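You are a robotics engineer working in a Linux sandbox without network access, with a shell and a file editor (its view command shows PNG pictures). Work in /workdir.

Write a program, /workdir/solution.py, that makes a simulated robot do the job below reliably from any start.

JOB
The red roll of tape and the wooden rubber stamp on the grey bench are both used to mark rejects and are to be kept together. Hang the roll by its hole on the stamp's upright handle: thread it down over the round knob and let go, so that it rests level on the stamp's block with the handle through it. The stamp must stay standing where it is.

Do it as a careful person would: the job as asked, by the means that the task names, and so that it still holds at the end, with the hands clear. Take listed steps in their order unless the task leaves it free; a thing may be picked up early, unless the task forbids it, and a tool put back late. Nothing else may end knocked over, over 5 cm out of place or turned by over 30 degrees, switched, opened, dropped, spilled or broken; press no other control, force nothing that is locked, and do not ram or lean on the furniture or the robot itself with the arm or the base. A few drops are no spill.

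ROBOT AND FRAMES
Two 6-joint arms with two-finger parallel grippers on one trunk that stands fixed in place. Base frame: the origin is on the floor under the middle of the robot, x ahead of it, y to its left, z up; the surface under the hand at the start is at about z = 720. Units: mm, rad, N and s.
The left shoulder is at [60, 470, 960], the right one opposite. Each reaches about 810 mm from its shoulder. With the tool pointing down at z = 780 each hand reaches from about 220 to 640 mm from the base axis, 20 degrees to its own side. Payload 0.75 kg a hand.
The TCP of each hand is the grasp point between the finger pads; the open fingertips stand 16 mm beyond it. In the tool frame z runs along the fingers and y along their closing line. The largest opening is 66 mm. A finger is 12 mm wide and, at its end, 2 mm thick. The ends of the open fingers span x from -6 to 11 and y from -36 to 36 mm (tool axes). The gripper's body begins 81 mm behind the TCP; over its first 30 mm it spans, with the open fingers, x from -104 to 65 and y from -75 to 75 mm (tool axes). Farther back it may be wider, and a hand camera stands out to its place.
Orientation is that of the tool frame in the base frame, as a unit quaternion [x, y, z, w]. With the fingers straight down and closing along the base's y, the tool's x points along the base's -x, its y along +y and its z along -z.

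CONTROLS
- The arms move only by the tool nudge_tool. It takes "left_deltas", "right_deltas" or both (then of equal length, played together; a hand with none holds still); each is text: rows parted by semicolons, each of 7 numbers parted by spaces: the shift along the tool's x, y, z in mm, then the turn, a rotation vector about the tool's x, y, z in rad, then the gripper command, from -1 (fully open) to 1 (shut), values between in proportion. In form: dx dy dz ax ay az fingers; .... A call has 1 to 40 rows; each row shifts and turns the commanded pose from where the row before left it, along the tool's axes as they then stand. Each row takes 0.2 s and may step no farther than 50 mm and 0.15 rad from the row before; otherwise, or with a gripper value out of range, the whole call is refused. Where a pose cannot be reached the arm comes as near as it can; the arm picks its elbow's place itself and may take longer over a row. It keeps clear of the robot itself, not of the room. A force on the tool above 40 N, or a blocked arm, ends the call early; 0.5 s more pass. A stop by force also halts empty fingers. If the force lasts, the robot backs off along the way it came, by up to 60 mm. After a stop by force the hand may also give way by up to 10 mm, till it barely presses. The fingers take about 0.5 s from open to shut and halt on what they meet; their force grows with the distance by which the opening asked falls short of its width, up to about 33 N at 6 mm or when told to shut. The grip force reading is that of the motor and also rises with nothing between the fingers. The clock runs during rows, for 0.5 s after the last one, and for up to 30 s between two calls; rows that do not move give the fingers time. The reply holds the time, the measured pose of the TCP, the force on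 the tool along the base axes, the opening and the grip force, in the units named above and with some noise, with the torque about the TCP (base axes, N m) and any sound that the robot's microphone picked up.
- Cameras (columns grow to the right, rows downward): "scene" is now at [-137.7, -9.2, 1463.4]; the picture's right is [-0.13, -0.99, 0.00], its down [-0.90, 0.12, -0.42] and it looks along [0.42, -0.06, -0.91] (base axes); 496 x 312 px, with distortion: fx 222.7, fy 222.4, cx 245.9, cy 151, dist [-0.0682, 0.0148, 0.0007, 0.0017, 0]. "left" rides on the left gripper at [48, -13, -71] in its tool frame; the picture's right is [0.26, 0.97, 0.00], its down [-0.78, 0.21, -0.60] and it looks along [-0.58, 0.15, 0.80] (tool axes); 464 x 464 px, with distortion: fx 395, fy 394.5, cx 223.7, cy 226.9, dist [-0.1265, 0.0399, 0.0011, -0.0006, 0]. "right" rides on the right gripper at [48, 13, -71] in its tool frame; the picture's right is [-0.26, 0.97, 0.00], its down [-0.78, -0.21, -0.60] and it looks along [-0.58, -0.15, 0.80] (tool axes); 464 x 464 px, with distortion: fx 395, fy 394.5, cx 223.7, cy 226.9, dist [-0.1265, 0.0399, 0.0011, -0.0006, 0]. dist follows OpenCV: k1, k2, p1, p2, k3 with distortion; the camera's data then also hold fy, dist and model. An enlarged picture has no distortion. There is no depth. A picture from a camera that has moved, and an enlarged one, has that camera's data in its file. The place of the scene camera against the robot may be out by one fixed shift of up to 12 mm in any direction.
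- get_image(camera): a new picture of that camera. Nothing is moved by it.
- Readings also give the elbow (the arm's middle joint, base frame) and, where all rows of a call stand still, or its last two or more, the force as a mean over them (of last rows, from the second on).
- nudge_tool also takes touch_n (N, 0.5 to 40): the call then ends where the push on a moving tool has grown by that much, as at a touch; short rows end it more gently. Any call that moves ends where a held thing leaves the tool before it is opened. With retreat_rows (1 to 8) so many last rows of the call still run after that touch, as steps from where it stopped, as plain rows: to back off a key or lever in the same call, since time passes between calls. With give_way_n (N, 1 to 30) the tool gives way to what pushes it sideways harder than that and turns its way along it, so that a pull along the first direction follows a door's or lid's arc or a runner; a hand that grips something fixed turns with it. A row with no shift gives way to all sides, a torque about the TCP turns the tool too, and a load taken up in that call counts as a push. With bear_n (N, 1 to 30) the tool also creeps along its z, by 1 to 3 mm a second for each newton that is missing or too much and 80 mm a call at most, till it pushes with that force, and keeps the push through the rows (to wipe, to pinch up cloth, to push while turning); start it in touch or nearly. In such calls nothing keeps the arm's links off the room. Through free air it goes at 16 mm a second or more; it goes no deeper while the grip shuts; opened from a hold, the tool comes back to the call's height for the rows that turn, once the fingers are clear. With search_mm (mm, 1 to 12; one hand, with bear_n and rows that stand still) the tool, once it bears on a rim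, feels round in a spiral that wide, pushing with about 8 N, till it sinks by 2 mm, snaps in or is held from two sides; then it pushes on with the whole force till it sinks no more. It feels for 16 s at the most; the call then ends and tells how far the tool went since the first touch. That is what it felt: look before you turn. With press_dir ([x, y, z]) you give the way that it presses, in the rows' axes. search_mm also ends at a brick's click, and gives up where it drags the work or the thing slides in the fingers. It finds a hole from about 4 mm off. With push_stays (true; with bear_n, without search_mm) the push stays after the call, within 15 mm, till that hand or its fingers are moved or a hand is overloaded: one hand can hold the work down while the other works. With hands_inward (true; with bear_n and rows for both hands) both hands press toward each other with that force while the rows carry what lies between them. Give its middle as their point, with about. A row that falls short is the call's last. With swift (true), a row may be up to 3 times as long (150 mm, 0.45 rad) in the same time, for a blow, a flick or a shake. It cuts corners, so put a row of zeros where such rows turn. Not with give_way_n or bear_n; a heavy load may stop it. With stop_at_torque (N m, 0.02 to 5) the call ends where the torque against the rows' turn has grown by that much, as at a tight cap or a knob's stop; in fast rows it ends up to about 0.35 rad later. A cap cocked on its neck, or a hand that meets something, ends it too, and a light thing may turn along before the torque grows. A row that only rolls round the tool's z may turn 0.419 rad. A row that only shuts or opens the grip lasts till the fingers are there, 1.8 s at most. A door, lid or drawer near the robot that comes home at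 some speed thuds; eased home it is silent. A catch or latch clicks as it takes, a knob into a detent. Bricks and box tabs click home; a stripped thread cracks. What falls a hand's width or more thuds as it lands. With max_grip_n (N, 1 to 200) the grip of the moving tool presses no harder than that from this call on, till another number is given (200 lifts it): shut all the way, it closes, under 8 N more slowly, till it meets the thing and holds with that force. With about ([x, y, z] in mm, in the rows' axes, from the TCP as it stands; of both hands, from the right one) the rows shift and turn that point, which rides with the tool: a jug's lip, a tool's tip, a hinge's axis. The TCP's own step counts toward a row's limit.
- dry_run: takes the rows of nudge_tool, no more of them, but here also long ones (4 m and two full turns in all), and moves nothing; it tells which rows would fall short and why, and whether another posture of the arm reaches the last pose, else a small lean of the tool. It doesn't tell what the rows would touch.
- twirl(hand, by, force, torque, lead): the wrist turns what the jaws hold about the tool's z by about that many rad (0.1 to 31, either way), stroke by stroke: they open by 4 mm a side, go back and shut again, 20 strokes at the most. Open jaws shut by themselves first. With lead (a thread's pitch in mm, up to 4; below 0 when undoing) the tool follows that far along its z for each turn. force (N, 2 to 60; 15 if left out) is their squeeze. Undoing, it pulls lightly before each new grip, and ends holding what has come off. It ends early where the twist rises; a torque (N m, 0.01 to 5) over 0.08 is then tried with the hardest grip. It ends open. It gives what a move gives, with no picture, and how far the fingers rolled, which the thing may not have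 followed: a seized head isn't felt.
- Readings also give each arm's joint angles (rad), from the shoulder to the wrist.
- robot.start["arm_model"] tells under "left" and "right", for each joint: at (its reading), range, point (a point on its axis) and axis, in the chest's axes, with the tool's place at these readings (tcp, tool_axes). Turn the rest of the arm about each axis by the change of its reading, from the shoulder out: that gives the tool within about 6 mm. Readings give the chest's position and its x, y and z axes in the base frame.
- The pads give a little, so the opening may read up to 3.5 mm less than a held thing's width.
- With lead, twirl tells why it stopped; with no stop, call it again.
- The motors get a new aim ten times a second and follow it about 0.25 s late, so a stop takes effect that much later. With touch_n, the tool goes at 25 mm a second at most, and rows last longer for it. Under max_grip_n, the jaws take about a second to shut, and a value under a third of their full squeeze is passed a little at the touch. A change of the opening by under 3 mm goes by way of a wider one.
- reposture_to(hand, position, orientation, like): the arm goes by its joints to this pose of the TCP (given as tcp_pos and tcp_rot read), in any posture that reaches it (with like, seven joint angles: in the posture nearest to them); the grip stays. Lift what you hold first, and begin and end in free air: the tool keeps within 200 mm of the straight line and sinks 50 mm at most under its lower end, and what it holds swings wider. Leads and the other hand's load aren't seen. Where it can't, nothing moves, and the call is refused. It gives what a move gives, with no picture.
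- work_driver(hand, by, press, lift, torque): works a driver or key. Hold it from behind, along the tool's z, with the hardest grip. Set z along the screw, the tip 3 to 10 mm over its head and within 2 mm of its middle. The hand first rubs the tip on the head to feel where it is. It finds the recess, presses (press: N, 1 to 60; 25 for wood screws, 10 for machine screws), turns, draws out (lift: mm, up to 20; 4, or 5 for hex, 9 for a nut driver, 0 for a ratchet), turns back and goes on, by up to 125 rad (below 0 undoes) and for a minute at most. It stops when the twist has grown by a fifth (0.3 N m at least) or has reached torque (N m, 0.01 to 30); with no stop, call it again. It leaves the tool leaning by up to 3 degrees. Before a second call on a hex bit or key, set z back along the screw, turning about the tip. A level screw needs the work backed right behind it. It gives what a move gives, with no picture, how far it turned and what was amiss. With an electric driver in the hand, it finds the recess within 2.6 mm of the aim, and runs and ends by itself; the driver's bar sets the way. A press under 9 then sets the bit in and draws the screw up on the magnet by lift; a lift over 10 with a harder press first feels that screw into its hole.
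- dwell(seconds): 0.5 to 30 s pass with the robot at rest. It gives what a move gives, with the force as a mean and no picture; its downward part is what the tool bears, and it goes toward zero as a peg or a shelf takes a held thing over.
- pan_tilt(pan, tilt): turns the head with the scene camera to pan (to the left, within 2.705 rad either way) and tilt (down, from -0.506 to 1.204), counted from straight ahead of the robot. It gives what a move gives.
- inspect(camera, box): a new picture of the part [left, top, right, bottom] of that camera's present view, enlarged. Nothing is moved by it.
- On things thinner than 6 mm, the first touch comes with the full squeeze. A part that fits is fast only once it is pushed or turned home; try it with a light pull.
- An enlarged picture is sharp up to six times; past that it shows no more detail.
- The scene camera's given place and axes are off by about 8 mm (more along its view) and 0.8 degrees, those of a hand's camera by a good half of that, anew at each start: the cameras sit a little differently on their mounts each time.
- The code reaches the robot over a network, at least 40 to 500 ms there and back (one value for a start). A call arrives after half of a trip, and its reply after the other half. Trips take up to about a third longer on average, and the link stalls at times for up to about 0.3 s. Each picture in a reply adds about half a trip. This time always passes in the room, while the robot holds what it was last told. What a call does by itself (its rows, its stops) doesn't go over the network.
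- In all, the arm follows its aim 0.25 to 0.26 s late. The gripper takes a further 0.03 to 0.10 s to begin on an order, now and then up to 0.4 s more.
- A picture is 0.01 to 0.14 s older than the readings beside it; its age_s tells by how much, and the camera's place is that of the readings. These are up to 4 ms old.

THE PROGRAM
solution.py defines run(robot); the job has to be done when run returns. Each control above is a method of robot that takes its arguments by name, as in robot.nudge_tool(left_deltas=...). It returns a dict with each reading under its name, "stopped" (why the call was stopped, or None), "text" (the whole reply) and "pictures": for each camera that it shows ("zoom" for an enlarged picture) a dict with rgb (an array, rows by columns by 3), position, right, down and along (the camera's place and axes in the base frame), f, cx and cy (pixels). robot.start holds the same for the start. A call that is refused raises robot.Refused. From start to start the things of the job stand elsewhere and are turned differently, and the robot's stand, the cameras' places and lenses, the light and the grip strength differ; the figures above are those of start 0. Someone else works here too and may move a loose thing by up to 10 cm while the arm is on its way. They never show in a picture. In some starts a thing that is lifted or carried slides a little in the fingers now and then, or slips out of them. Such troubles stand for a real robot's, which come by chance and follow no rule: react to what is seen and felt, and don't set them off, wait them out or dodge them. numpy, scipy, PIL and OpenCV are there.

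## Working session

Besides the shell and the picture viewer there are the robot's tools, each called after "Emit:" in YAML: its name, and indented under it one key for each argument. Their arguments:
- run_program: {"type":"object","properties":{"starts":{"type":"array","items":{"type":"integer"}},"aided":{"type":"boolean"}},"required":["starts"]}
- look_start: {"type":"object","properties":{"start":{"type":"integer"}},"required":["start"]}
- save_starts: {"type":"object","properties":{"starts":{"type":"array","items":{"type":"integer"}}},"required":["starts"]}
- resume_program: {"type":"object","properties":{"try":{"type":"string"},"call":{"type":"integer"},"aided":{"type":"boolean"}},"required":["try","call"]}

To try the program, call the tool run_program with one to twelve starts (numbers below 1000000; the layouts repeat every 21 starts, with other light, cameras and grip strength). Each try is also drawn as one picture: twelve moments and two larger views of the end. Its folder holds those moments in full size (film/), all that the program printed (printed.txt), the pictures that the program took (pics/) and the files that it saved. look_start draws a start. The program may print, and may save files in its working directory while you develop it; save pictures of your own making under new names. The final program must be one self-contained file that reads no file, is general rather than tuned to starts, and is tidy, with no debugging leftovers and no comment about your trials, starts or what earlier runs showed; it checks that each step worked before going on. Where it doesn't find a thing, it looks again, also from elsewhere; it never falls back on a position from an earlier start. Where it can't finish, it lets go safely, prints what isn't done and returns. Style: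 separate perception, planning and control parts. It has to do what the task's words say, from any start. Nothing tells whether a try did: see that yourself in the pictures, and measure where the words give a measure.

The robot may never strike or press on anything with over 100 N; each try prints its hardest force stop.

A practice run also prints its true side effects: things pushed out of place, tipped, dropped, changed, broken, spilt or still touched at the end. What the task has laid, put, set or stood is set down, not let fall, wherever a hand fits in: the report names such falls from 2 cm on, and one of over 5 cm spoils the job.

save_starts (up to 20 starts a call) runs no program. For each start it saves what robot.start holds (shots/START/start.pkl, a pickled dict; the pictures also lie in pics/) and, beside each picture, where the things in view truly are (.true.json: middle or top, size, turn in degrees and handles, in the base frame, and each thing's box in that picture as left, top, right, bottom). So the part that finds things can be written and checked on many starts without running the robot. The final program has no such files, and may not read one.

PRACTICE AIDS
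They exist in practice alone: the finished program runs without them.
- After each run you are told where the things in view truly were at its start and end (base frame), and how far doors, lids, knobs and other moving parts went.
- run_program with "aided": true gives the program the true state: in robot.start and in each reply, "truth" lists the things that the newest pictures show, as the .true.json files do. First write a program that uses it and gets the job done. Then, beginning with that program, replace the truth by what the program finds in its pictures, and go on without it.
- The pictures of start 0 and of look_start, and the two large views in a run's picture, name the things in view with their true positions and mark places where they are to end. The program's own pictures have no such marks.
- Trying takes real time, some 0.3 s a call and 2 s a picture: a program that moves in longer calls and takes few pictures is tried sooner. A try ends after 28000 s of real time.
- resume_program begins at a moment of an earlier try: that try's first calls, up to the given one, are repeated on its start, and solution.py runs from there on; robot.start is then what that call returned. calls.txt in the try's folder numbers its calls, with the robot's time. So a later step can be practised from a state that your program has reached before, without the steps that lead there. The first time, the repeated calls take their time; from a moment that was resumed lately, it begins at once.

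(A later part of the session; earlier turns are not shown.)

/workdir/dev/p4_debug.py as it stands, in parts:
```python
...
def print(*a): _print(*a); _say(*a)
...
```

View /workdir/pics/moved2.png

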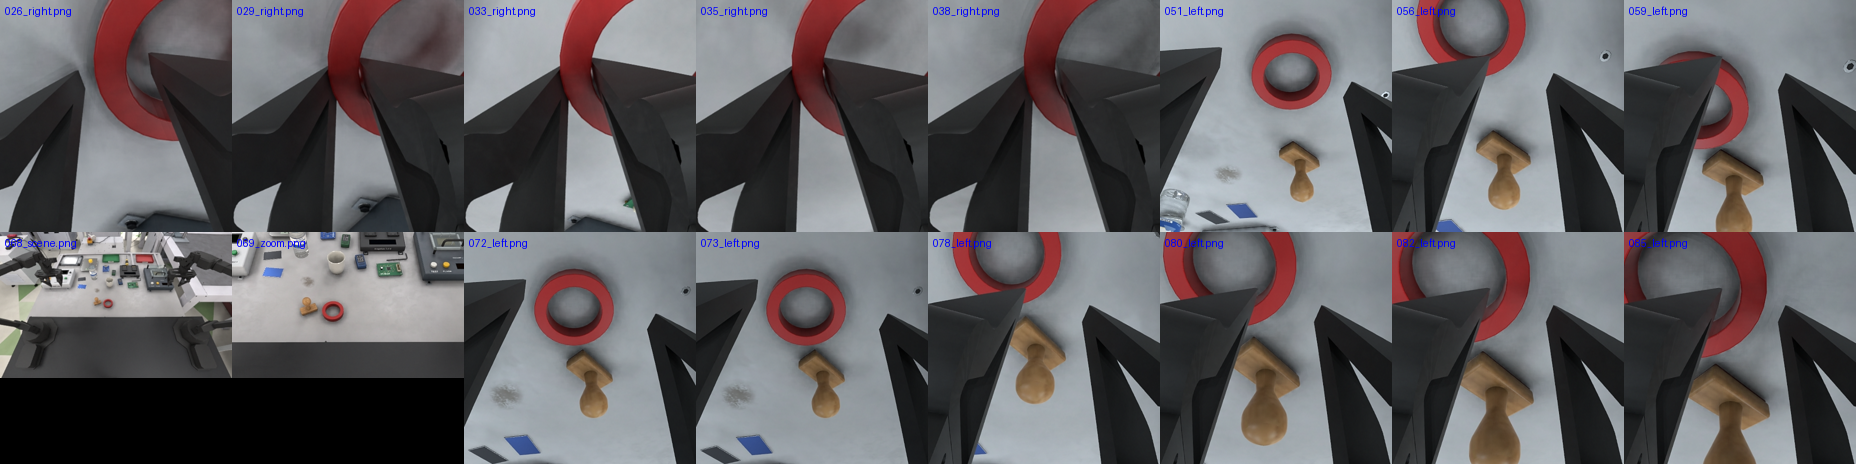

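Emit:
run_program:
  starts: [134,135,136,137,138,139,140,141,142]

```text
start 134: the program ran to its end; ended at 407 s after 245 calls; force stops 0; side effects: stamp was pushed out of place; picture: runs/032_start134/film.png
truly, at the start (base frame, mm): roll of marking tape middle [248.0, -205.0, 729.0], turned -162.0 degrees; rubber stamp middle [333.0, 123.0, 759.0], turned 61.0 degrees; lid middle [543.0, 210.0, 930.0], turned -70.0 degrees; small white cup middle [443.0, 50.0, 759.0], turned -90.0 degrees; water bottle middle [543.0, 210.0, 826.0], turned -70.0 degrees; battery pack middle [483.0, -50.0, 731.0], turned -80.0 degrees; test button middle [492.0, -340.0, 772.0], slid to -0.0 (shut 0.0, open 4.0); circuit board middle [443.0, -170.0, 729.0], turned -86.0 degrees; flash button middle [492.0, -390.0, 772.0], slid to -0.0 (shut 0.0, open 4.0); battery pack middle [613.0, 15.0, 731.0], turned -95.0 degrees; hex key middle [518.0, -210.0, 722.0], turned -85.0 degrees; aluminium plate middle [433.0, 320.0, 721.0], turned -96.0 degrees; aluminium plate middle [533.0, 340.0, 721.0], turned -82.0 degrees; tester lid middle [628.0, -420.0, 800.0], turned to -0.0 degrees (shut 0.0, open 100.0); circuit board middle [683.0, 100.0, 729.0], turned 3.0 degrees; tester lid clamp middle [571.0, -518.0, 817.0], turned to 90.0 degrees (shut 0.0, open 90.0)
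truly, at the end (base frame, mm): roll of marking tape middle [338.0, 103.0, 746.0], turned -158.0 degrees; rubber stamp middle [340.0, 104.0, 759.0], turned 7.0 degrees; lid middle [543.0, 210.0, 930.0], turned -70.0 degrees; flash button middle [492.0, -390.0, 772.0], slid to -0.0 (shut 0.0, open 4.0); test button middle [492.0, -340.0, 772.0], slid to -0.0 (shut 0.0, open 4.0); aluminium plate middle [433.0, 320.0, 721.0], turned -96.0 degrees; inspect button middle [550.0, 470.0, 787.0], slid to -0.0 (shut 0.0, open 4.0); water bottle middle [543.0, 210.0, 826.0], turned -70.0 degrees; tester lid clamp middle [571.0, -518.0, 817.0], turned to 90.0 degrees (shut 0.0, open 90.0); aluminium plate middle [533.0, 340.0, 721.0], turned -82.0 degrees; engrave button middle [550.0, 550.0, 787.0], slid to -0.0 (shut 0.0, open 4.0); circuit board middle [443.0, -170.0, 729.0], turned -86.0 degrees; tester lid middle [628.0, -420.0, 800.0], turned to -0.0 degrees (shut 0.0, open 100.0); hex key middle [518.0, -210.0, 722.0], turned -85.0 degrees; reset button middle [630.0, 445.0, 787.0], slid to -0.0 (shut 0.0, open 4.0); sprung pin bed middle [630.0, -420.0, 768.0], slid to -0.0 (shut 0.0, open 1.0)
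truly, parts that move: test button slides from 0 (shut) to 4 (open) mm: -0 at the start, -0 to -0 on the way, -0 at the end; flash button slides from 0 (shut) to 4 (open) mm: -0 at the start, -0 to -0 on the way, -0 at the end; tester lid turns from 0 (shut) to 100 (open) degrees: -0 at the start, -0 to -0 on the way, -0 at the end; tester lid clamp turns from 0 (shut) to 90 (open) degrees: 90 at the start, 90 to 90 on the way, 90 at the end; inspect button slides from 0 (shut) to 4 (open) mm: -0 at the start, -0 to -0 on the way, -0 at the end; kitchen scale tare button slides from 0 (shut) to 2 (open) mm: -0 at the start, -0 to -0 on the way, -0 at the end; sprung pin bed slides from 0 (shut) to 1 (open) mm: -0 at the start, -0 to -0 on the way, -0 at the end; engrave button slides from 0 (shut) to 4 (open) mm: -0 at the start, -0 to -0 on the way, -0 at the end
Setback: the roll has moved.
Setback: the roll does not rest level on the block.
Setback: the left hand does not come to its place.
Done: the roll rests level on the stamp's block, with the handle through it.

start 135: the program ran to its end; ended at 125 s after 87 calls; force stops 0; side effects: none; picture: runs/032_start135/film.png
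truly, at the start (base frame, mm): roll of marking tape middle [303.0, -152.0, 729.0], turned -114.0 degrees; rubber stamp middle [404.0, 98.0, 759.0], turned 49.0 degrees; small white cup middle [572.0, 50.0, 759.0], turned -90.0 degrees; lid middle [672.0, 210.0, 930.0], turned -70.0 degrees; water bottle middle [672.0, 210.0, 826.0], turned -70.0 degrees; battery pack middle [612.0, -50.0, 731.0], turned -80.0 degrees; aluminium plate middle [562.0, 320.0, 721.0], turned -96.0 degrees
truly, at the end (base frame, mm): roll of marking tape middle [403.0, 99.0, 746.0], turned -108.0 degrees; rubber stamp middle [404.0, 98.0, 759.0], turned 49.0 degrees; flash button middle [542.0, -390.0, 772.0], slid to -0.0 (shut 0.0, open 4.0); test button middle [542.0, -340.0, 772.0], slid to -0.0 (shut 0.0, open 4.0); aluminium plate middle [562.0, 320.0, 721.0], turned -96.0 degrees; tester lid clamp middle [621.0, -518.0, 817.0], turned to 90.0 degrees (shut 0.0, open 90.0); lid middle [672.0, 210.0, 930.0], turned -70.0 degrees; tester lid middle [678.0, -420.0, 800.0], turned to -0.0 degrees (shut 0.0, open 100.0); circuit board middle [572.0, -170.0, 729.0], turned -86.0 degrees; reset button middle [680.0, 445.0, 787.0], slid to -0.0 (shut 0.0, open 4.0); sprung pin bed middle [680.0, -420.0, 768.0], slid to -0.0 (shut 0.0, open 1.0); water bottle middle [672.0, 210.0, 826.0], turned -70.0 degrees; aluminium plate middle [662.0, 340.0, 721.0], turned -82.0 degrees; hex key middle [647.0, -210.0, 722.0], turned -85.0 degrees
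truly, parts that move: inspect button slides from 0 (shut) to 4 (open) mm: -0 at the start, -0 to -0 on the way, -0 at the end; main switch turns from 0 (shut) to 90 (open) degrees: 0 at the start, 0 to 0 on the way, 0 at the end; flash button slides from 0 (shut) to 4 (open) mm: -0 at the start, -0 to -0 on the way, -0 at the end; test button slides from 0 (shut) to 4 (open) mm: -0 at the start, -0 to -0 on the way, -0 at the end; tester lid clamp turns from 0 (shut) to 90 (open) degrees: 90 at the start, 90 to 90 on the way, 90 at the end; tester lid turns from 0 (shut) to 100 (open) degrees: -0 at the start, -0 to -0 on the way, -0 at the end; sprung pin bed slides from 0 (shut) to 1 (open) mm: -0 at the start, -0 to -0 on the way, -0 at the end; reset button slides from 0 (shut) to 4 (open) mm: -0 at the start, -0 to -0 on the way, -0 at the end
Done: the roll rests level on the stamp's block, with the handle through it.

start 136: the program ran to its end; ended at 148 s after 103 calls; force stops 0; side effects: none; picture: runs/032_start136/film.png
truly, at the start (base frame, mm): roll of marking tape middle [329.0, -176.0, 729.0], turned 140.0 degrees; rubber stamp middle [273.0, 81.0, 759.0], turned -124.0 degrees; test button middle [492.0, -290.0, 772.0], slid to -0.0 (shut 0.0, open 4.0); small white cup middle [522.0, 100.0, 759.0], turned -90.0 degrees; flash button middle [492.0, -340.0, 772.0], slid to -0.0 (shut 0.0, open 4.0); lid middle [622.0, 260.0, 930.0], turned -70.0 degrees; battery pack middle [562.0, 0.0, 731.0], turned -80.0 degrees; circuit board middle [522.0, -120.0, 729.0], turned -86.0 degrees; tester lid middle [628.0, -370.0, 800.0], turned to -0.0 degrees (shut 0.0, open 100.0); hex key middle [597.0, -160.0, 722.0], turned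 -85.0 degrees; water bottle middle [622.0, 260.0, 826.0], turned -70.0 degrees; tester lid clamp middle [571.0, -468.0, 817.0], turned to 90.0 degrees (shut 0.0, open 90.0); sprung pin bed middle [630.0, -370.0, 768.0], slid to -0.0 (shut 0.0, open 1.0); battery pack middle [692.0, 65.0, 731.0], turned -95.0 degrees; aluminium plate middle [512.0, 370.0, 721.0], turned -96.0 degrees
truly, at the end (base frame, mm): roll of marking tape middle [276.0, 80.0, 746.0], turned -53.0 degrees; rubber stamp middle [273.0, 81.0, 759.0], turned -125.0 degrees; flash button middle [492.0, -340.0, 772.0], slid to -0.0 (shut 0.0, open 4.0); test button middle [492.0, -290.0, 772.0], slid to -0.0 (shut 0.0, open 4.0); tester lid clamp middle [571.0, -468.0, 817.0], turned to 90.0 degrees (shut 0.0, open 90.0); lid middle [622.0, 260.0, 930.0], turned -70.0 degrees; aluminium plate middle [512.0, 370.0, 721.0], turned -96.0 degrees; tester lid middle [628.0, -370.0, 800.0], turned to -0.0 degrees (shut 0.0, open 100.0); water bottle middle [622.0, 260.0, 826.0], turned -70.0 degrees; sprung pin bed middle [630.0, -370.0, 768.0], slid to -0.0 (shut 0.0, open 1.0); aluminium plate middle [612.0, 390.0, 721.0], turned -82.0 degrees; small white cup middle [522.0, 100.0, 759.0], turned -90.0 degrees; circuit board middle [522.0, -120.0, 729.0], turned -86.0 degrees; hex key middle [597.0, -160.0, 722.0], turned -85.0 degrees; main switch middle [550.0, 700.0, 791.0], turned to 0.0 degrees (shut 0.0, open 90.0)
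truly, parts that move: test button slides from 0 (shut) to 4 (open) mm: -0 at the start, -0 to -0 on the way, -0 at the end; flash button slides from 0 (shut) to 4 (open) mm: -0 at the start, -0 to -0 on the way, -0 at the end; tester lid turns from 0 (shut) to 100 (open) degrees: -0 at the start, -0 to -0 on the way, -0 at the end; tester lid clamp turns from 0 (shut) to 90 (open) degrees: 90 at the start, 90 to 90 on the way, 90 at the end; sprung pin bed slides from 0 (shut) to 1 (open) mm: -0 at the start, -0 to -0 on the way, -0 at the end; inspect button slides from 0 (shut) to 4 (open) mm: -0 at the start, -0 to -0 on the way, -0 at the end; main switch turns from 0 (shut) to 90 (open) degrees: 0 at the start, 0 to 0 on the way, 0 at the end
Done: the roll rests level on the stamp's block, with the handle through it.

start 137: the program ran to its end; ended at 122 s after 87 calls; force stops 0; side effects: none; picture: runs/032_start137/film.png
truly, at the start (base frame, mm): roll of marking tape middle [316.0, -133.0, 729.0], turned -179.0 degrees; rubber stamp middle [435.0, 118.0, 759.0], turned -178.0 degrees; small white cup middle [557.0, 0.0, 759.0], turned -90.0 degrees; water bottle middle [657.0, 160.0, 826.0], turned -70.0 degrees; aluminium plate middle [547.0, 270.0, 721.0], turned -96.0 degrees; battery pack middle [597.0, -100.0, 731.0], turned -80.0 degrees; aluminium plate middle [647.0, 290.0, 721.0], turned -82.0 degrees
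truly, at the end (base frame, mm): roll of marking tape middle [437.0, 119.0, 746.0], turned 147.0 degrees; rubber stamp middle [435.0, 118.0, 759.0], turned -178.0 degrees; test button middle [542.0, -390.0, 772.0], slid to -0.0 (shut 0.0, open 4.0); flash button middle [542.0, -440.0, 772.0], slid to -0.0 (shut 0.0, open 4.0); inspect button middle [600.0, 420.0, 787.0], slid to -0.0 (shut 0.0, open 4.0); aluminium plate middle [547.0, 270.0, 721.0], turned -96.0 degrees; circuit board middle [557.0, -220.0, 729.0], turned -86.0 degrees; tester lid clamp middle [621.0, -568.0, 817.0], turned to 90.0 degrees (shut 0.0, open 90.0); lid middle [657.0, 160.0, 930.0], turned -70.0 degrees; main switch middle [600.0, 600.0, 791.0], turned to 0.0 degrees (shut 0.0, open 90.0); reset button middle [680.0, 395.0, 787.0], slid to -0.0 (shut 0.0, open 4.0); tester lid middle [678.0, -470.0, 800.0], turned to -0.0 degrees (shut 0.0, open 100.0); hex key middle [632.0, -260.0, 722.0], turned -85.0 degrees; aluminium plate middle [647.0, 290.0, 721.0], turned -82.0 degrees; sprung pin bed middle [680.0, -470.0, 768.0], slid to -0.0 (shut 0.0, open 1.0); water bottle middle [657.0, 160.0, 826.0], turned -70.0 degrees
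truly, parts that move: inspect button slides from 0 (shut) to 4 (open) mm: -0 at the start, -0 to -0 on the way, -0 at the end; engrave button slides from 0 (shut) to 4 (open) mm: -0 at the start, -0 to -0 on the way, -0 at the end; main switch turns from 0 (shut) to 90 (open) degrees: 0 at the start, 0 to 0 on the way, 0 at the end; reset button slides from 0 (shut) to 4 (open) mm: -0 at the start, -0 to -0 on the way, -0 at the end; test button slides from 0 (shut) to 4 (open) mm: -0 at the start, -0 to -0 on the way, -0 at the end; flash button slides from 0 (shut) to 4 (open) mm: -0 at the start, -0 to -0 on the way, -0 at the end; tester lid clamp turns from 0 (shut) to 90 (open) degrees: 90 at the start, 90 to 90 on the way, 90 at the end; tester lid turns from 0 (shut) to 100 (open) degrees: -0 at the start, -0 to -0 on the way, -0 at the end
Done: the roll rests level on the stamp's block, with the handle through it.

start 138: the program ran to its end; ended at 99 s after 68 calls; force stops 0; side effects: none; picture: runs/032_start138/film.png
truly, at the start (base frame, mm): roll of marking tape middle [267.0, -228.0, 729.0], turned -167.0 degrees; rubber stamp middle [330.0, 3.0, 759.0], turned 143.0 degrees; lid middle [554.0, 160.0, 930.0], turned -70.0 degrees; small white cup middle [454.0, 0.0, 759.0], turned -90.0 degrees; flash button middle [442.0, -440.0, 772.0], slid to -0.0 (shut 0.0, open 4.0); test button middle [442.0, -390.0, 772.0], slid to -0.0 (shut 0.0, open 4.0); tester lid clamp middle [521.0, -568.0, 817.0], turned to 90.0 degrees (shut 0.0, open 90.0); tester lid middle [578.0, -470.0, 800.0], turned to -0.0 degrees (shut 0.0, open 100.0); water bottle middle [554.0, 160.0, 826.0], turned -70.0 degrees; battery pack middle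 [494.0, -100.0, 731.0], turned -80.0 degrees; sprung pin bed middle [580.0, -470.0, 768.0], slid to -0.0 (shut 0.0, open 1.0); hex key middle [529.0, -260.0, 722.0], turned -85.0 degrees; aluminium plate middle [444.0, 270.0, 721.0], turned -96.0 degrees; circuit board middle [454.0, -220.0, 729.0], turned -86.0 degrees; battery pack middle [624.0, -35.0, 731.0], turned -95.0 degrees; aluminium plate middle [544.0, 290.0, 721.0], turned -82.0 degrees
truly, at the end (base frame, mm): roll of marking tape middle [329.0, -4.0, 746.0], turned -146.0 degrees; rubber stamp middle [330.0, 3.0, 759.0], turned 143.0 degrees; test button middle [442.0, -390.0, 772.0], slid to -0.0 (shut 0.0, open 4.0); flash button middle [442.0, -440.0, 772.0], slid to -0.0 (shut 0.0, open 4.0); inspect button middle [500.0, 420.0, 787.0], slid to -0.0 (shut 0.0, open 4.0); engrave button middle [500.0, 500.0, 787.0], slid to -0.0 (shut 0.0, open 4.0); aluminium plate middle [444.0, 270.0, 721.0], turned -96.0 degrees; lid middle [554.0, 160.0, 930.0], turned -70.0 degrees; reset button middle [580.0, 395.0, 787.0], slid to -0.0 (shut 0.0, open 4.0); circuit board middle [454.0, -220.0, 729.0], turned -86.0 degrees; tester lid clamp middle [521.0, -568.0, 817.0], turned to 90.0 degrees (shut 0.0, open 90.0); tester lid middle [578.0, -470.0, 800.0], turned to -0.0 degrees (shut 0.0, open 100.0); main switch middle [500.0, 600.0, 791.0], turned to 0.0 degrees (shut 0.0, open 90.0); hex key middle [529.0, -260.0, 722.0], turned -85.0 degrees; aluminium plate middle [544.0, 290.0, 721.0], turned -82.0 degrees; sprung pin bed middle [580.0, -470.0, 768.0], slid to -0.0 (shut 0.0, open 1.0)
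truly, parts that move: flash button slides from 0 (shut) to 4 (open) mm: -0 at the start, -0 to -0 on the way, -0 at the end; test button slides from 0 (shut) to 4 (open) mm: -0 at the start, -0 to -0 on the way, -0 at the end; tester lid clamp turns from 0 (shut) to 90 (open) degrees: 90 at the start, 90 to 90 on the way, 90 at the end; tester lid turns from 0 (shut) to 100 (open) degrees: -0 at the start, -0 to -0 on the way, -0 at the end; sprung pin bed slides from 0 (shut) to 1 (open) mm: -0 at the start, -0 to -0 on the way, -0 at the end; inspect button slides from 0 (shut) to 4 (open) mm: -0 at the start, -0 to -0 on the way, -0 at the end; reset button slides from 0 (shut) to 4 (open) mm: -0 at the start, -0 to -0 on the way, -0 at the end; engrave button slides from 0 (shut) to 4 (open) mm: -0 at the start, -0 to -0 on the way, -0 at the end
Setback: the roll has moved.
Done: the roll rests level on the stamp's block, with the handle through it.

start 139: the program ran to its end; ended at 82 s after 52 calls; force stops 0; side effects: none; picture: runs/032_start139/film.png
truly, at the start (base frame, mm): roll of marking tape middle [461.0, -80.0, 729.0], turned 158.0 degrees; rubber stamp middle [414.0, 83.0, 759.0], turned 24.0 degrees; small white cup middle [668.0, 100.0, 759.0], turned -90.0 degrees
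truly, at the end (base frame, mm): roll of marking tape middle [415.0, 79.0, 746.0], turned -150.0 degrees; rubber stamp middle [414.0, 83.0, 759.0], turned 24.0 degrees; flash button middle [642.0, -340.0, 772.0], slid to -0.0 (shut 0.0, open 4.0); test button middle [642.0, -290.0, 772.0], slid to -0.0 (shut 0.0, open 4.0); aluminium plate middle [658.0, 370.0, 721.0], turned -96.0 degrees; tester lid clamp middle [721.0, -468.0, 817.0], turned to 90.0 degrees (shut 0.0, open 90.0); inspect button middle [700.0, 520.0, 787.0], slid to -0.0 (shut 0.0, open 4.0)
truly, parts that move: flash button slides from 0 (shut) to 4 (open) mm: -0 at the start, -0 to -0 on the way, -0 at the end; test button slides from 0 (shut) to 4 (open) mm: -0 at the start, -0 to -0 on the way, -0 at the end; tester lid clamp turns from 0 (shut) to 90 (open) degrees: 90 at the start, 90 to 90 on the way, 90 at the end; tester lid turns from 0 (shut) to 100 (open) degrees: -0 at the start, -0 to -0 on the way, -0 at the end; sprung pin bed slides from 0 (shut) to 1 (open) mm: -0 at the start, -0 to -0 on the way, -0 at the end; inspect button slides from 0 (shut) to 4 (open) mm: -0 at the start, -0 to -0 on the way, -0 at the end
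Done: the roll rests level on the stamp's block, with the handle through it.

start 140: the program ran to its end; ended at 76 s after 52 calls; force stops 0; side effects: none; picture: runs/032_start140/film.png
truly, at the start (base frame, mm): roll of marking tape middle [337.0, -162.0, 729.0], turned 35.0 degrees; rubber stamp middle [381.0, -19.0, 759.0], turned 48.0 degrees; small white cup middle [515.0, 0.0, 759.0], turned -90.0 degrees; lid middle [615.0, 160.0, 930.0], turned -70.0 degrees; water bottle middle [615.0, 160.0, 826.0], turned -70.0 degrees; battery pack middle [555.0, -100.0, 731.0], turned -80.0 degrees; test button middle [492.0, -390.0, 772.0], slid to -0.0 (shut 0.0, open 4.0); flash button middle [492.0, -440.0, 772.0], slid to -0.0 (shut 0.0, open 4.0); aluminium plate middle [505.0, 270.0, 721.0], turned -96.0 degrees; circuit board middle [515.0, -220.0, 729.0], turned -86.0 degrees; battery pack middle [685.0, -35.0, 731.0], turned -95.0 degrees; tester lid middle [628.0, -470.0, 800.0], turned to -0.0 degrees (shut 0.0, open 100.0); tester lid clamp middle [571.0, -568.0, 817.0], turned to 90.0 degrees (shut 0.0, open 90.0); aluminium plate middle [605.0, 290.0, 721.0], turned -82.0 degrees; hex key middle [590.0, -260.0, 722.0], turned -85.0 degrees; sprung pin bed middle [630.0, -470.0, 768.0], slid to -0.0 (shut 0.0, open 1.0)
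truly, at the end (base frame, mm): roll of marking tape middle [383.0, -18.0, 746.0], turned 154.0 degrees; rubber stamp middle [381.0, -19.0, 759.0], turned 48.0 degrees; test button middle [492.0, -390.0, 772.0], slid to -0.0 (shut 0.0, open 4.0); flash button middle [492.0, -440.0, 772.0], slid to -0.0 (shut 0.0, open 4.0); inspect button middle [550.0, 420.0, 787.0], slid to -0.0 (shut 0.0, open 4.0); aluminium plate middle [505.0, 270.0, 721.0], turned -96.0 degrees; circuit board middle [515.0, -220.0, 729.0], turned -86.0 degrees; tester lid clamp middle [571.0, -568.0, 817.0], turned to 90.0 degrees (shut 0.0, open 90.0); reset button middle [630.0, 395.0, 787.0], slid to -0.0 (shut 0.0, open 4.0); lid middle [615.0, 160.0, 930.0], turned -70.0 degrees; main switch middle [550.0, 600.0, 791.0], turned to 0.0 degrees (shut 0.0, open 90.0); tester lid middle [628.0, -470.0, 800.0], turned to -0.0 degrees (shut 0.0, open 100.0); hex key middle [590.0, -260.0, 722.0], turned -85.0 degrees; sprung pin bed middle [630.0, -470.0, 768.0], slid to -0.0 (shut 0.0, open 1.0); aluminium plate middle [605.0, 290.0, 721.0], turned -82.0 degrees; water bottle middle [615.0, 160.0, 826.0], turned -70.0 degrees
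truly, parts that move: test button slides from 0 (shut) to 4 (open) mm: -0 at the start, -0 to -0 on the way, -0 at the end; flash button slides from 0 (shut) to 4 (open) mm: -0 at the start, -0 to -0 on the way, -0 at the end; tester lid turns from 0 (shut) to 100 (open) degrees: -0 at the start, -0 to -0 on the way, -0 at the end; tester lid clamp turns from 0 (shut) to 90 (open) degrees: 90 at the start, 90 to 90 on the way, 90 at the end; sprung pin bed slides from 0 (shut) to 1 (open) mm: -0 at the start, -0 to -0 on the way, -0 at the end; inspect button slides from 0 (shut) to 4 (open) mm: -0 at the start, -0 to -0 on the way, -0 at the end; engrave button slides from 0 (shut) to 4 (open) mm: -0 at the start, -0 to -0 on the way, -0 at the end; reset button slides from 0 (shut) to 4 (open) mm: -0 at the start, -0 to -0 on the way, -0 at the end
Done: the roll rests level on the stamp's block, with the handle through it.

start 141: the program ran to its end; ended at 93 s after 52 calls; force stops 0; side effects: none; picture: runs/032_start141/film.png
truly, at the start (base frame, mm): roll of marking tape middle [287.0, -55.0, 729.0], turned -22.0 degrees; rubber stamp middle [397.0, 187.0, 759.0], turned 63.0 degrees; small white cup middle [503.0, 50.0, 759.0], turned -90.0 degrees; circuit board middle [503.0, -170.0, 729.0], turned -86.0 degrees; battery pack middle [543.0, -50.0, 731.0], turned -80.0 degrees; lid middle [603.0, 210.0, 930.0], turned -70.0 degrees; hex key middle [578.0, -210.0, 722.0], turned -85.0 degrees; test button middle [542.0, -340.0, 772.0], slid to -0.0 (shut 0.0, open 4.0); water bottle middle [603.0, 210.0, 826.0], turned -70.0 degrees; battery pack middle [673.0, 15.0, 731.0], turned -95.0 degrees; flash button middle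 [542.0, -390.0, 772.0], slid to -0.0 (shut 0.0, open 4.0); aluminium plate middle [493.0, 320.0, 721.0], turned -96.0 degrees
truly, at the end (base frame, mm): roll of marking tape middle [396.0, 187.0, 746.0], turned 169.0 degrees; rubber stamp middle [397.0, 187.0, 759.0], turned 63.0 degrees; flash button middle [542.0, -390.0, 772.0], slid to -0.0 (shut 0.0, open 4.0); test button middle [542.0, -340.0, 772.0], slid to -0.0 (shut 0.0, open 4.0); aluminium plate middle [493.0, 320.0, 721.0], turned -96.0 degrees; lid middle [603.0, 210.0, 930.0], turned -70.0 degrees; inspect button middle [600.0, 470.0, 787.0], slid to -0.0 (shut 0.0, open 4.0); water bottle middle [603.0, 210.0, 826.0], turned -70.0 degrees; tester lid clamp middle [621.0, -518.0, 817.0], turned to 90.0 degrees (shut 0.0, open 90.0); circuit board middle [503.0, -170.0, 729.0], turned -86.0 degrees; aluminium plate middle [593.0, 340.0, 721.0], turned -82.0 degrees; hex key middle [578.0, -210.0, 722.0], turned -85.0 degrees; tester lid middle [678.0, -420.0, 800.0], turned to -0.0 degrees (shut 0.0, open 100.0); reset button middle [680.0, 445.0, 787.0], slid to -0.0 (shut 0.0, open 4.0); sprung pin bed middle [680.0, -420.0, 768.0], slid to -0.0 (shut 0.0, open 1.0); small white cup middle [503.0, 50.0, 759.0], turned -90.0 degrees
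truly, parts that move: test button slides from 0 (shut) to 4 (open) mm: -0 at the start, -0 to -0 on the way, -0 at the end; flash button slides from 0 (shut) to 4 (open) mm: -0 at the start, -0 to -0 on the way, -0 at the end; inspect button slides from 0 (shut) to 4 (open) mm: -0 at the start, -0 to -0 on the way, -0 at the end; engrave button slides from 0 (shut) to 4 (open) mm: -0 at the start, -0 to -0 on the way, -0 at the end; reset button slides from 0 (shut) to 4 (open) mm: -0 at the start, -0 to -0 on the way, -0 at the end; tester lid clamp turns from 0 (shut) to 90 (open) degrees: 90 at the start, 90 to 90 on the way, 90 at the end; tester lid turns from 0 (shut) to 100 (open) degrees: -0 at the start, -0 to -0 on the way, -0 at the end; sprung pin bed slides from 0 (shut) to 1 (open) mm: -0 at the start, -0 to -0 on the way, -0 at the end
Done: the roll rests level on the stamp's block, with the handle through it.

start 142: the program ran to its end; ended at 95 s after 58 calls; force stops 0; side effects: none; picture: runs/032_start142/film.png
truly, at the start (base frame, mm): roll of marking tape middle [334.0, -87.0, 729.0], turned 16.0 degrees; rubber stamp middle [350.0, 140.0, 759.0], turned -36.0 degrees; circuit board middle [569.0, -170.0, 729.0], turned -86.0 degrees; test button middle [542.0, -340.0, 772.0], slid to -0.0 (shut 0.0, open 4.0); lid middle [669.0, 210.0, 930.0], turned -70.0 degrees; small white cup middle [569.0, 50.0, 759.0], turned -90.0 degrees; battery pack middle [609.0, -50.0, 731.0], turned -80.0 degrees; hex key middle [644.0, -210.0, 722.0], turned -85.0 degrees
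truly, at the end (base frame, mm): roll of marking tape middle [349.0, 140.0, 746.0], turned 43.0 degrees; rubber stamp middle [350.0, 140.0, 759.0], turned -36.0 degrees; flash button middle [542.0, -390.0, 772.0], slid to -0.0 (shut 0.0, open 4.0); test button middle [542.0, -340.0, 772.0], slid to -0.0 (shut 0.0, open 4.0); inspect button middle [600.0, 470.0, 787.0], slid to -0.0 (shut 0.0, open 4.0); aluminium plate middle [559.0, 320.0, 721.0], turned -96.0 degrees; tester lid clamp middle [621.0, -518.0, 817.0], turned to 90.0 degrees (shut 0.0, open 90.0); lid middle [669.0, 210.0, 930.0], turned -70.0 degrees; tester lid middle [678.0, -420.0, 800.0], turned to -0.0 degrees (shut 0.0, open 100.0); circuit board middle [569.0, -170.0, 729.0], turned -86.0 degrees; reset button middle [680.0, 445.0, 787.0], slid to -0.0 (shut 0.0, open 4.0); sprung pin bed middle [680.0, -420.0, 768.0], slid to -0.0 (shut 0.0, open 1.0); water bottle middle [669.0, 210.0, 826.0], turned -70.0 degrees; aluminium plate middle [659.0, 340.0, 721.0], turned -82.0 degrees; hex key middle [644.0, -210.0, 722.0], turned -85.0 degrees
truly, parts that move: test button slides from 0 (shut) to 4 (open) mm: -0 at the start, -0 to -0 on the way, -0 at the end; inspect button slides from 0 (shut) to 4 (open) mm: -0 at the start, -0 to -0 on the way, -0 at the end; engrave button slides from 0 (shut) to 4 (open) mm: -0 at the start, -0 to -0 on the way, -0 at the end; reset button slides from 0 (shut) to 4 (open) mm: -0 at the start, -0 to -0 on the way, -0 at the end; main switch turns from 0 (shut) to 90 (open) degrees: 0 at the start, 0 to 0 on the way, 0 at the end; tester lid clamp turns from 0 (shut) to 90 (open) degrees: 90 at the start, 90 to 90 on the way, 90 at the end; tester lid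 turns from 0 (shut) to 100 (open) degrees: -0 at the start, -0 to -0 on the way, -0 at the end; sprung pin bed slides from 0 (shut) to 1 (open) mm: -0 at the start, -0 to -0 on the way, -0 at the end
Done: the roll rests level on the stamp's block, with the handle through it.
```

View /workdir/runs/032_start134/film.png

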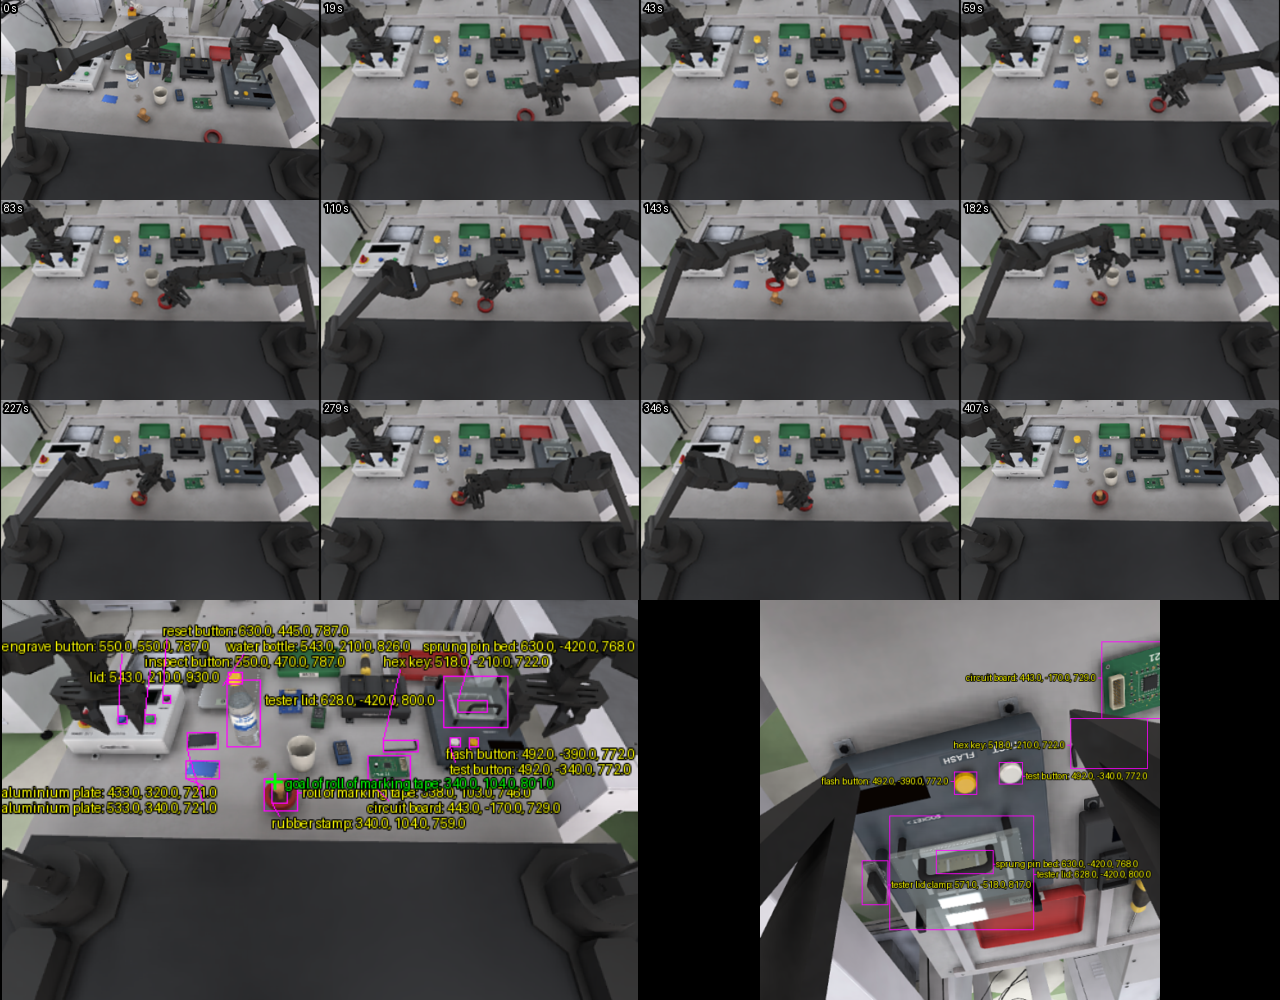

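```bash
cd /workdir; cp solution.py dev/solution_run032.py; python3 - <<'E'
from PIL import Image, ImageDraw
import glob
W=186
fs=[f for f in sorted(glob.glob('runs/032_start134/pics/*.png')) if '/000_' not in f and 'scene' not in f]
print(len(fs))
n=10
im=Image.new('RGB',(W*n,W*((len(fs)+n-1)//n)))
for i,f in enumerate(fs):
    p=Image.open(f).convert('RGB'); p.thumbnail((W,W))
    ImageDraw.Draw(p).text((5,5),f.split("/")[-1],fill=(0,0,255))
    im.paste(p,((i%n)*W,(i//n)*W))
im.save('pics/s134.png')
E
```

```text
88
```

View /workdir/pics/s134.png

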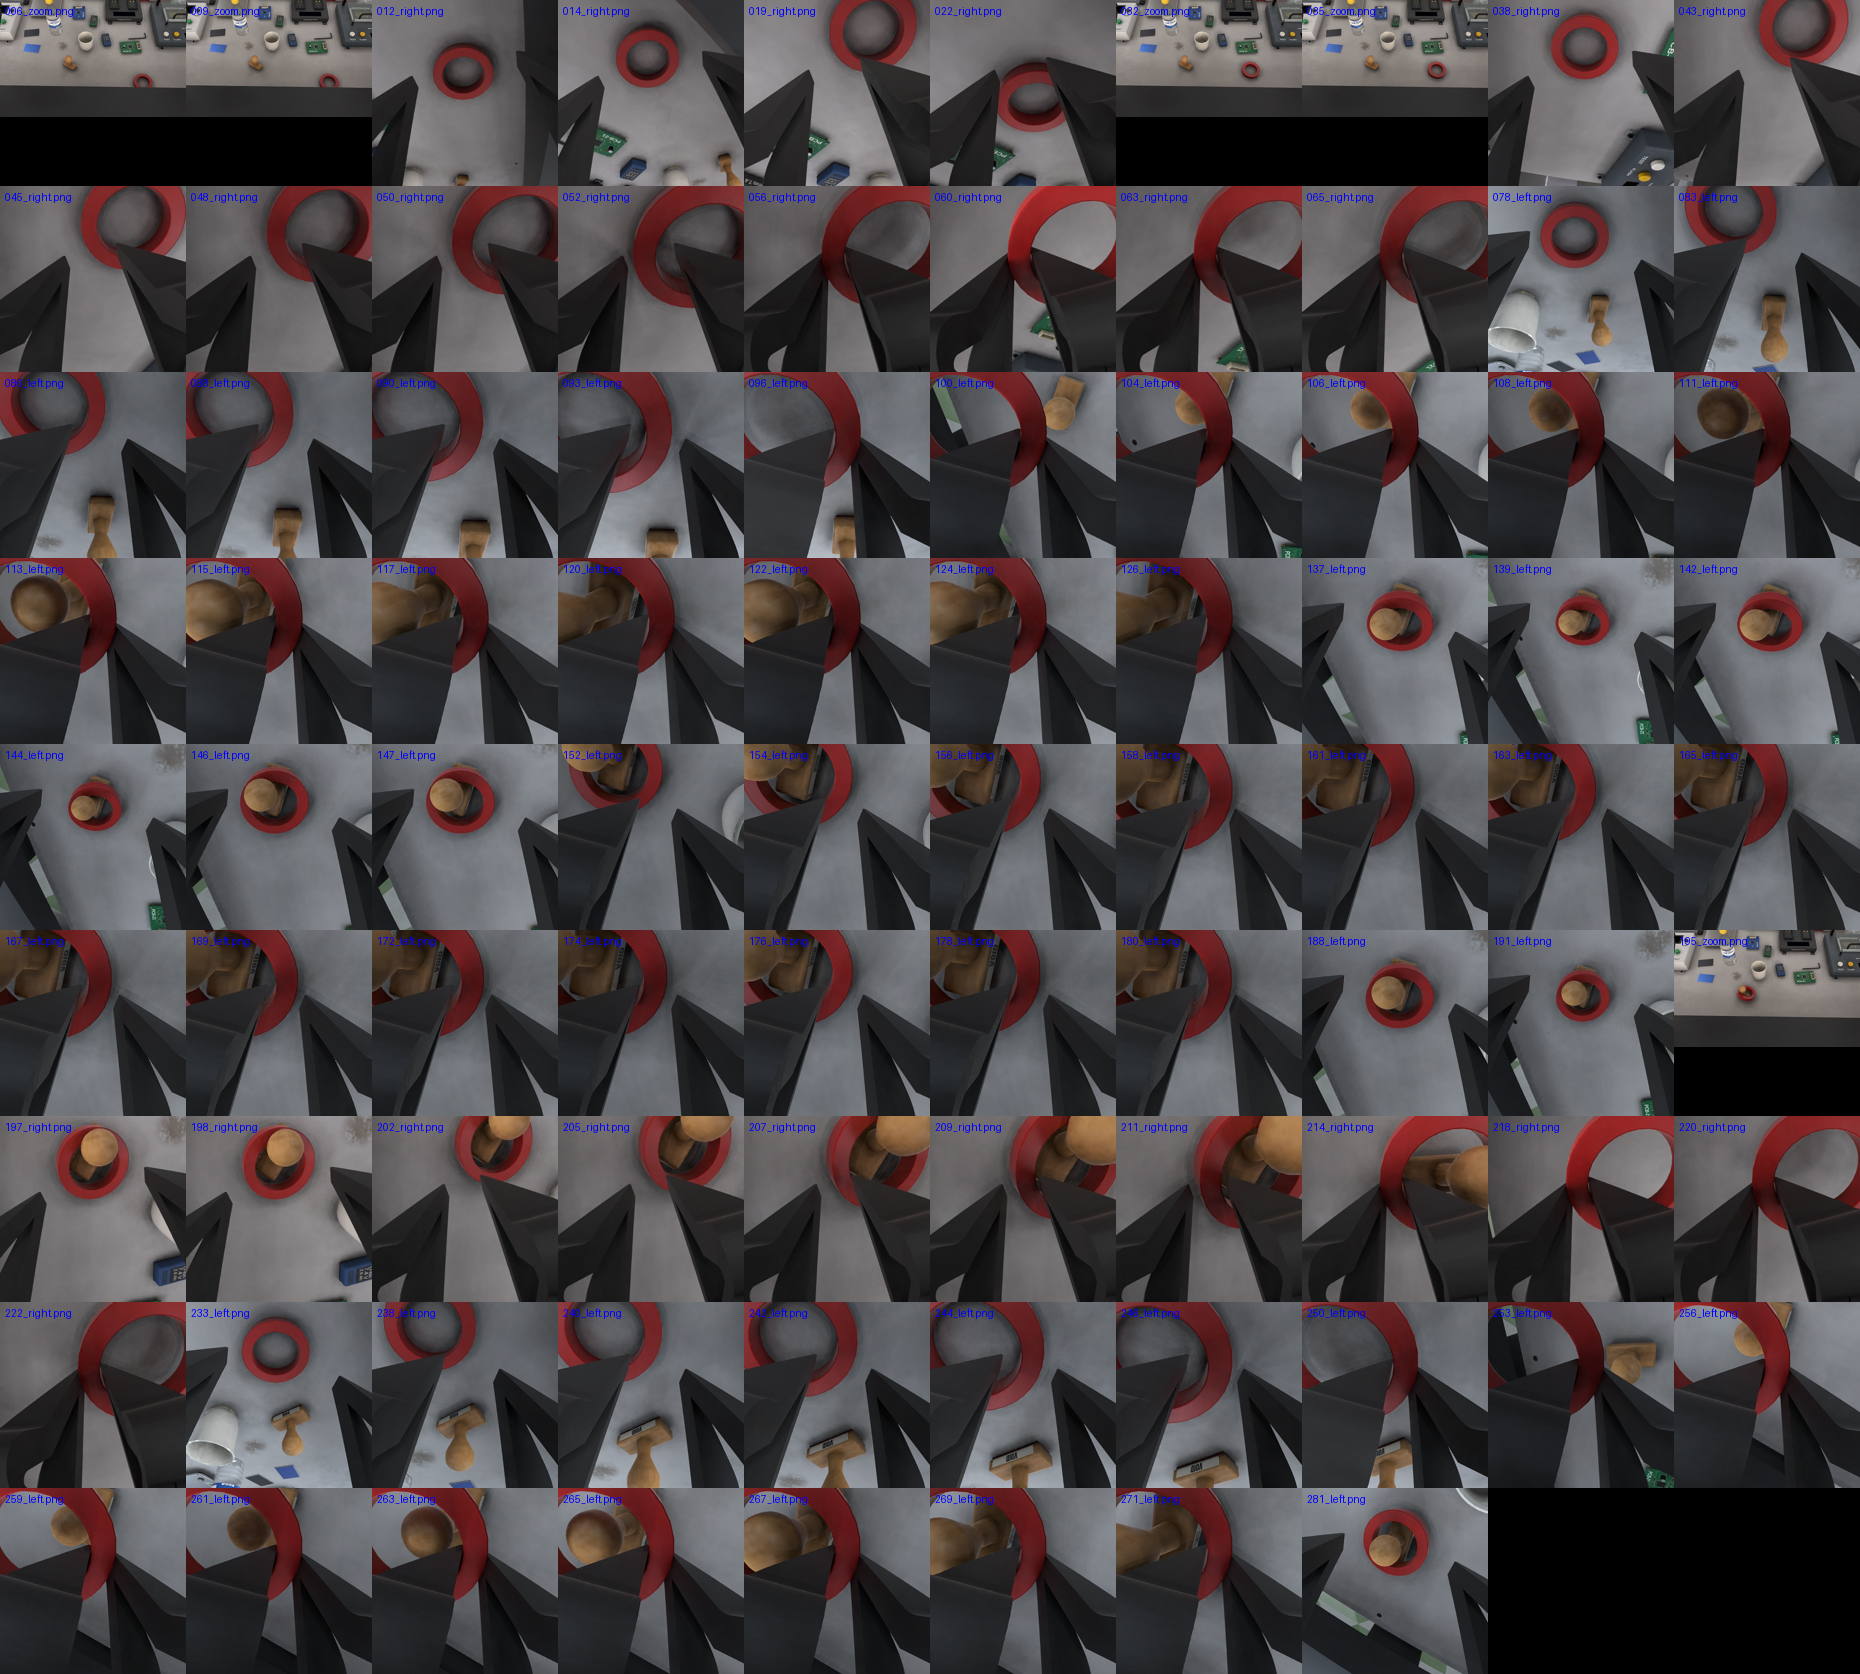

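```bash
cd /workdir; python3 - <<'E'
import glob
L=[l.split() for l in open('runs/032_start134/calls.txt') if l[0].isdigit()]
fs=[f.split('/')[-1] for f in sorted(glob.glob('runs/032_start134/pics/*.png')) if '/000_' not in f]
g=[l for l in L if l[3] in('get_image','inspect')]
print(len(fs),len(g))
print(' '.join(f'{f[:3]}={l[0]}' for f,l in zip(fs,g)))
E
cat > solution.py <<'E'
def run(robot):
    r = robot.dwell(seconds=0.5)
    for s in ("left", "right"): print(r[s+"_tcp_pos"], r[s+"_tcp_rot"], r[s+"_grip_width"], r[s+"_contact_force"])
E
```

```text
93 93
005=4 006=5 008=7 009=8 012=10 014=12 019=16 022=18 031=25 032=26 034=28 035=29 038=31 043=35 045=37 048=39 050=41 052=43 056=46 060=49 063=51 065=53 078=63 083=67 086=69 088=71 090=73 093=75 096=78 100=81 104=84 106=86 108=88 111=90 113=92 115=94 117=96 120=98 122=100 124=102 126=104 137=113 139=115 142=117 144=119 146=121 147=122 152=126 154=128 156=130 158=132 161=134 163=136 165=138 167=140 169=142 172=144 174=146 176=148 178=150 180=152 188=159 191=161 194=164 195=165 197=167 198=168 202=172 205=174 207=176 209=178 211=180 214=183 218=186 220=188 222=190 233=200 238=204 240=206 242=208 244=210 246=212 250=215 253=218 256=221 259=223 261=225 263=227 265=229 267=231 269=233 271=235 281=244
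```

Emit:
resume_program:
  try: "032_start134"
  call: 104

```text
start 134: the program ran to its end; ended at 168 s after 1 calls; force stops 0; side effects: marking tape is still touched; picture: runs/033_start134/film.png
truly, at the start (base frame, mm): roll of marking tape middle [248.0, -205.0, 729.0], turned -162.0 degrees; rubber stamp middle [333.0, 123.0, 759.0], turned 61.0 degrees; lid middle [543.0, 210.0, 930.0], turned -70.0 degrees; small white cup middle [443.0, 50.0, 759.0], turned -90.0 degrees; water bottle middle [543.0, 210.0, 826.0], turned -70.0 degrees; battery pack middle [483.0, -50.0, 731.0], turned -80.0 degrees; test button middle [492.0, -340.0, 772.0], slid to -0.0 (shut 0.0, open 4.0); circuit board middle [443.0, -170.0, 729.0], turned -86.0 degrees; flash button middle [492.0, -390.0, 772.0], slid to -0.0 (shut 0.0, open 4.0); battery pack middle [613.0, 15.0, 731.0], turned -95.0 degrees; hex key middle [518.0, -210.0, 722.0], turned -85.0 degrees; aluminium plate middle [433.0, 320.0, 721.0], turned -96.0 degrees; aluminium plate middle [533.0, 340.0, 721.0], turned -82.0 degrees; tester lid middle [628.0, -420.0, 800.0], turned to -0.0 degrees (shut 0.0, open 100.0); circuit board middle [683.0, 100.0, 729.0], turned 3.0 degrees; tester lid clamp middle [571.0, -518.0, 817.0], turned to 90.0 degrees (shut 0.0, open 90.0)
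truly, at the end (base frame, mm): roll of marking tape middle [335.0, 118.0, 751.0], turned 57.0 degrees; rubber stamp middle [333.0, 123.0, 759.0], turned 61.0 degrees; small white cup middle [443.0, 50.0, 759.0], turned -90.0 degrees; battery pack middle [483.0, -50.0, 731.0], turned -80.0 degrees; water bottle middle [543.0, 210.0, 826.0], turned -70.0 degrees; aluminium plate middle [433.0, 320.0, 721.0], turned -96.0 degrees; battery pack middle [613.0, 15.0, 731.0], turned -95.0 degrees; lid middle [543.0, 210.0, 930.0], turned -70.0 degrees; flash button middle [492.0, -390.0, 772.0], slid to -0.0 (shut 0.0, open 4.0); test button middle [492.0, -340.0, 772.0], slid to -0.0 (shut 0.0, open 4.0); circuit board middle [443.0, -170.0, 729.0], turned -86.0 degrees; aluminium plate middle [533.0, 340.0, 721.0], turned -82.0 degrees; circuit board middle [683.0, 100.0, 729.0], turned 3.0 degrees; tester lid clamp middle [571.0, -518.0, 817.0], turned to 90.0 degrees (shut 0.0, open 90.0); hex key middle [518.0, -210.0, 722.0], turned -85.0 degrees; tester lid middle [628.0, -420.0, 800.0], turned to -0.0 degrees (shut 0.0, open 100.0)
truly, parts that move: test button slides from 0 (shut) to 4 (open) mm: -0 at the start, -0 to -0 on the way, -0 at the end; flash button slides from 0 (shut) to 4 (open) mm: -0 at the start, -0 to -0 on the way, -0 at the end; tester lid turns from 0 (shut) to 100 (open) degrees: -0 at the start, -0 to -0 on the way, -0 at the end; tester lid clamp turns from 0 (shut) to 90 (open) degrees: 90 at the start, 90 to 90 on the way, 90 at the end; inspect button slides from 0 (shut) to 4 (open) mm: -0 at the start, -0 to -0 on the way, -0 at the end; kitchen scale tare button slides from 0 (shut) to 2 (open) mm: -0 at the start, -0 to -0 on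 the way, -0 at the end; sprung pin bed slides from 0 (shut) to 1 (open) mm: -0 at the start, -0 to -0 on the way, -0 at the end
[362.5, 94.5, 747.3] [0.85, 0.503, -0.081, -0.136] 11.7 [-12.7, 12.0, 4.7]
[329.6, -373.9, 998.7] [-0.001, 1.0, 0.022, 0.022] 66.0 [1.7, 0.8, -0.3]
```

Emit:
resume_program:
  try: "032_start134"
  call: 106

```text
start 134: the program ran to its end; ended at 172 s after 1 calls; force stops 0; side effects: none; picture: runs/034_start134/film.png
truly, at the start (base frame, mm): roll of marking tape middle [248.0, -205.0, 729.0], turned -162.0 degrees; rubber stamp middle [333.0, 123.0, 759.0], turned 61.0 degrees; lid middle [543.0, 210.0, 930.0], turned -70.0 degrees; small white cup middle [443.0, 50.0, 759.0], turned -90.0 degrees; water bottle middle [543.0, 210.0, 826.0], turned -70.0 degrees; battery pack middle [483.0, -50.0, 731.0], turned -80.0 degrees; test button middle [492.0, -340.0, 772.0], slid to -0.0 (shut 0.0, open 4.0); circuit board middle [443.0, -170.0, 729.0], turned -86.0 degrees; flash button middle [492.0, -390.0, 772.0], slid to -0.0 (shut 0.0, open 4.0); battery pack middle [613.0, 15.0, 731.0], turned -95.0 degrees; hex key middle [518.0, -210.0, 722.0], turned -85.0 degrees; aluminium plate middle [433.0, 320.0, 721.0], turned -96.0 degrees; aluminium plate middle [533.0, 340.0, 721.0], turned -82.0 degrees; tester lid middle [628.0, -420.0, 800.0], turned to -0.0 degrees (shut 0.0, open 100.0); circuit board middle [683.0, 100.0, 729.0], turned 3.0 degrees; tester lid clamp middle [571.0, -518.0, 817.0], turned to 90.0 degrees (shut 0.0, open 90.0)
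truly, at the end (base frame, mm): roll of marking tape middle [334.0, 117.0, 746.0], turned 59.0 degrees; rubber stamp middle [333.0, 123.0, 759.0], turned 61.0 degrees; small white cup middle [449.0, 47.0, 759.0], turned -92.0 degrees; battery pack middle [483.0, -50.0, 731.0], turned -80.0 degrees; water bottle middle [543.0, 210.0, 826.0], turned -70.0 degrees; aluminium plate middle [433.0, 320.0, 721.0], turned -96.0 degrees; battery pack middle [613.0, 15.0, 731.0], turned -95.0 degrees; lid middle [543.0, 210.0, 930.0], turned -70.0 degrees; flash button middle [492.0, -390.0, 772.0], slid to -0.0 (shut 0.0, open 4.0); test button middle [492.0, -340.0, 772.0], slid to -0.0 (shut 0.0, open 4.0); circuit board middle [443.0, -170.0, 729.0], turned -86.0 degrees; aluminium plate middle [533.0, 340.0, 721.0], turned -82.0 degrees; circuit board middle [683.0, 100.0, 729.0], turned 3.0 degrees; tester lid clamp middle [571.0, -518.0, 817.0], turned to 90.0 degrees (shut 0.0, open 90.0); hex key middle [518.0, -210.0, 722.0], turned -85.0 degrees; tester lid middle [628.0, -420.0, 800.0], turned to -0.0 degrees (shut 0.0, open 100.0)
truly, parts that move: test button slides from 0 (shut) to 4 (open) mm: -0 at the start, -0 to -0 on the way, -0 at the end; flash button slides from 0 (shut) to 4 (open) mm: -0 at the start, -0 to -0 on the way, -0 at the end; tester lid turns from 0 (shut) to 100 (open) degrees: -0 at the start, -0 to -0 on the way, -0 at the end; tester lid clamp turns from 0 (shut) to 90 (open) degrees: 90 at the start, 90 to 90 on the way, 90 at the end
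[363.8, 93.1, 747.0] [0.851, 0.501, -0.08, -0.133] 22.1 [-14.3, 14.4, 4.0]
[329.5, -373.5, 998.5] [-0.001, 1.0, 0.022, 0.022] 66.0 [2.1, 0.1, 0.1]
```

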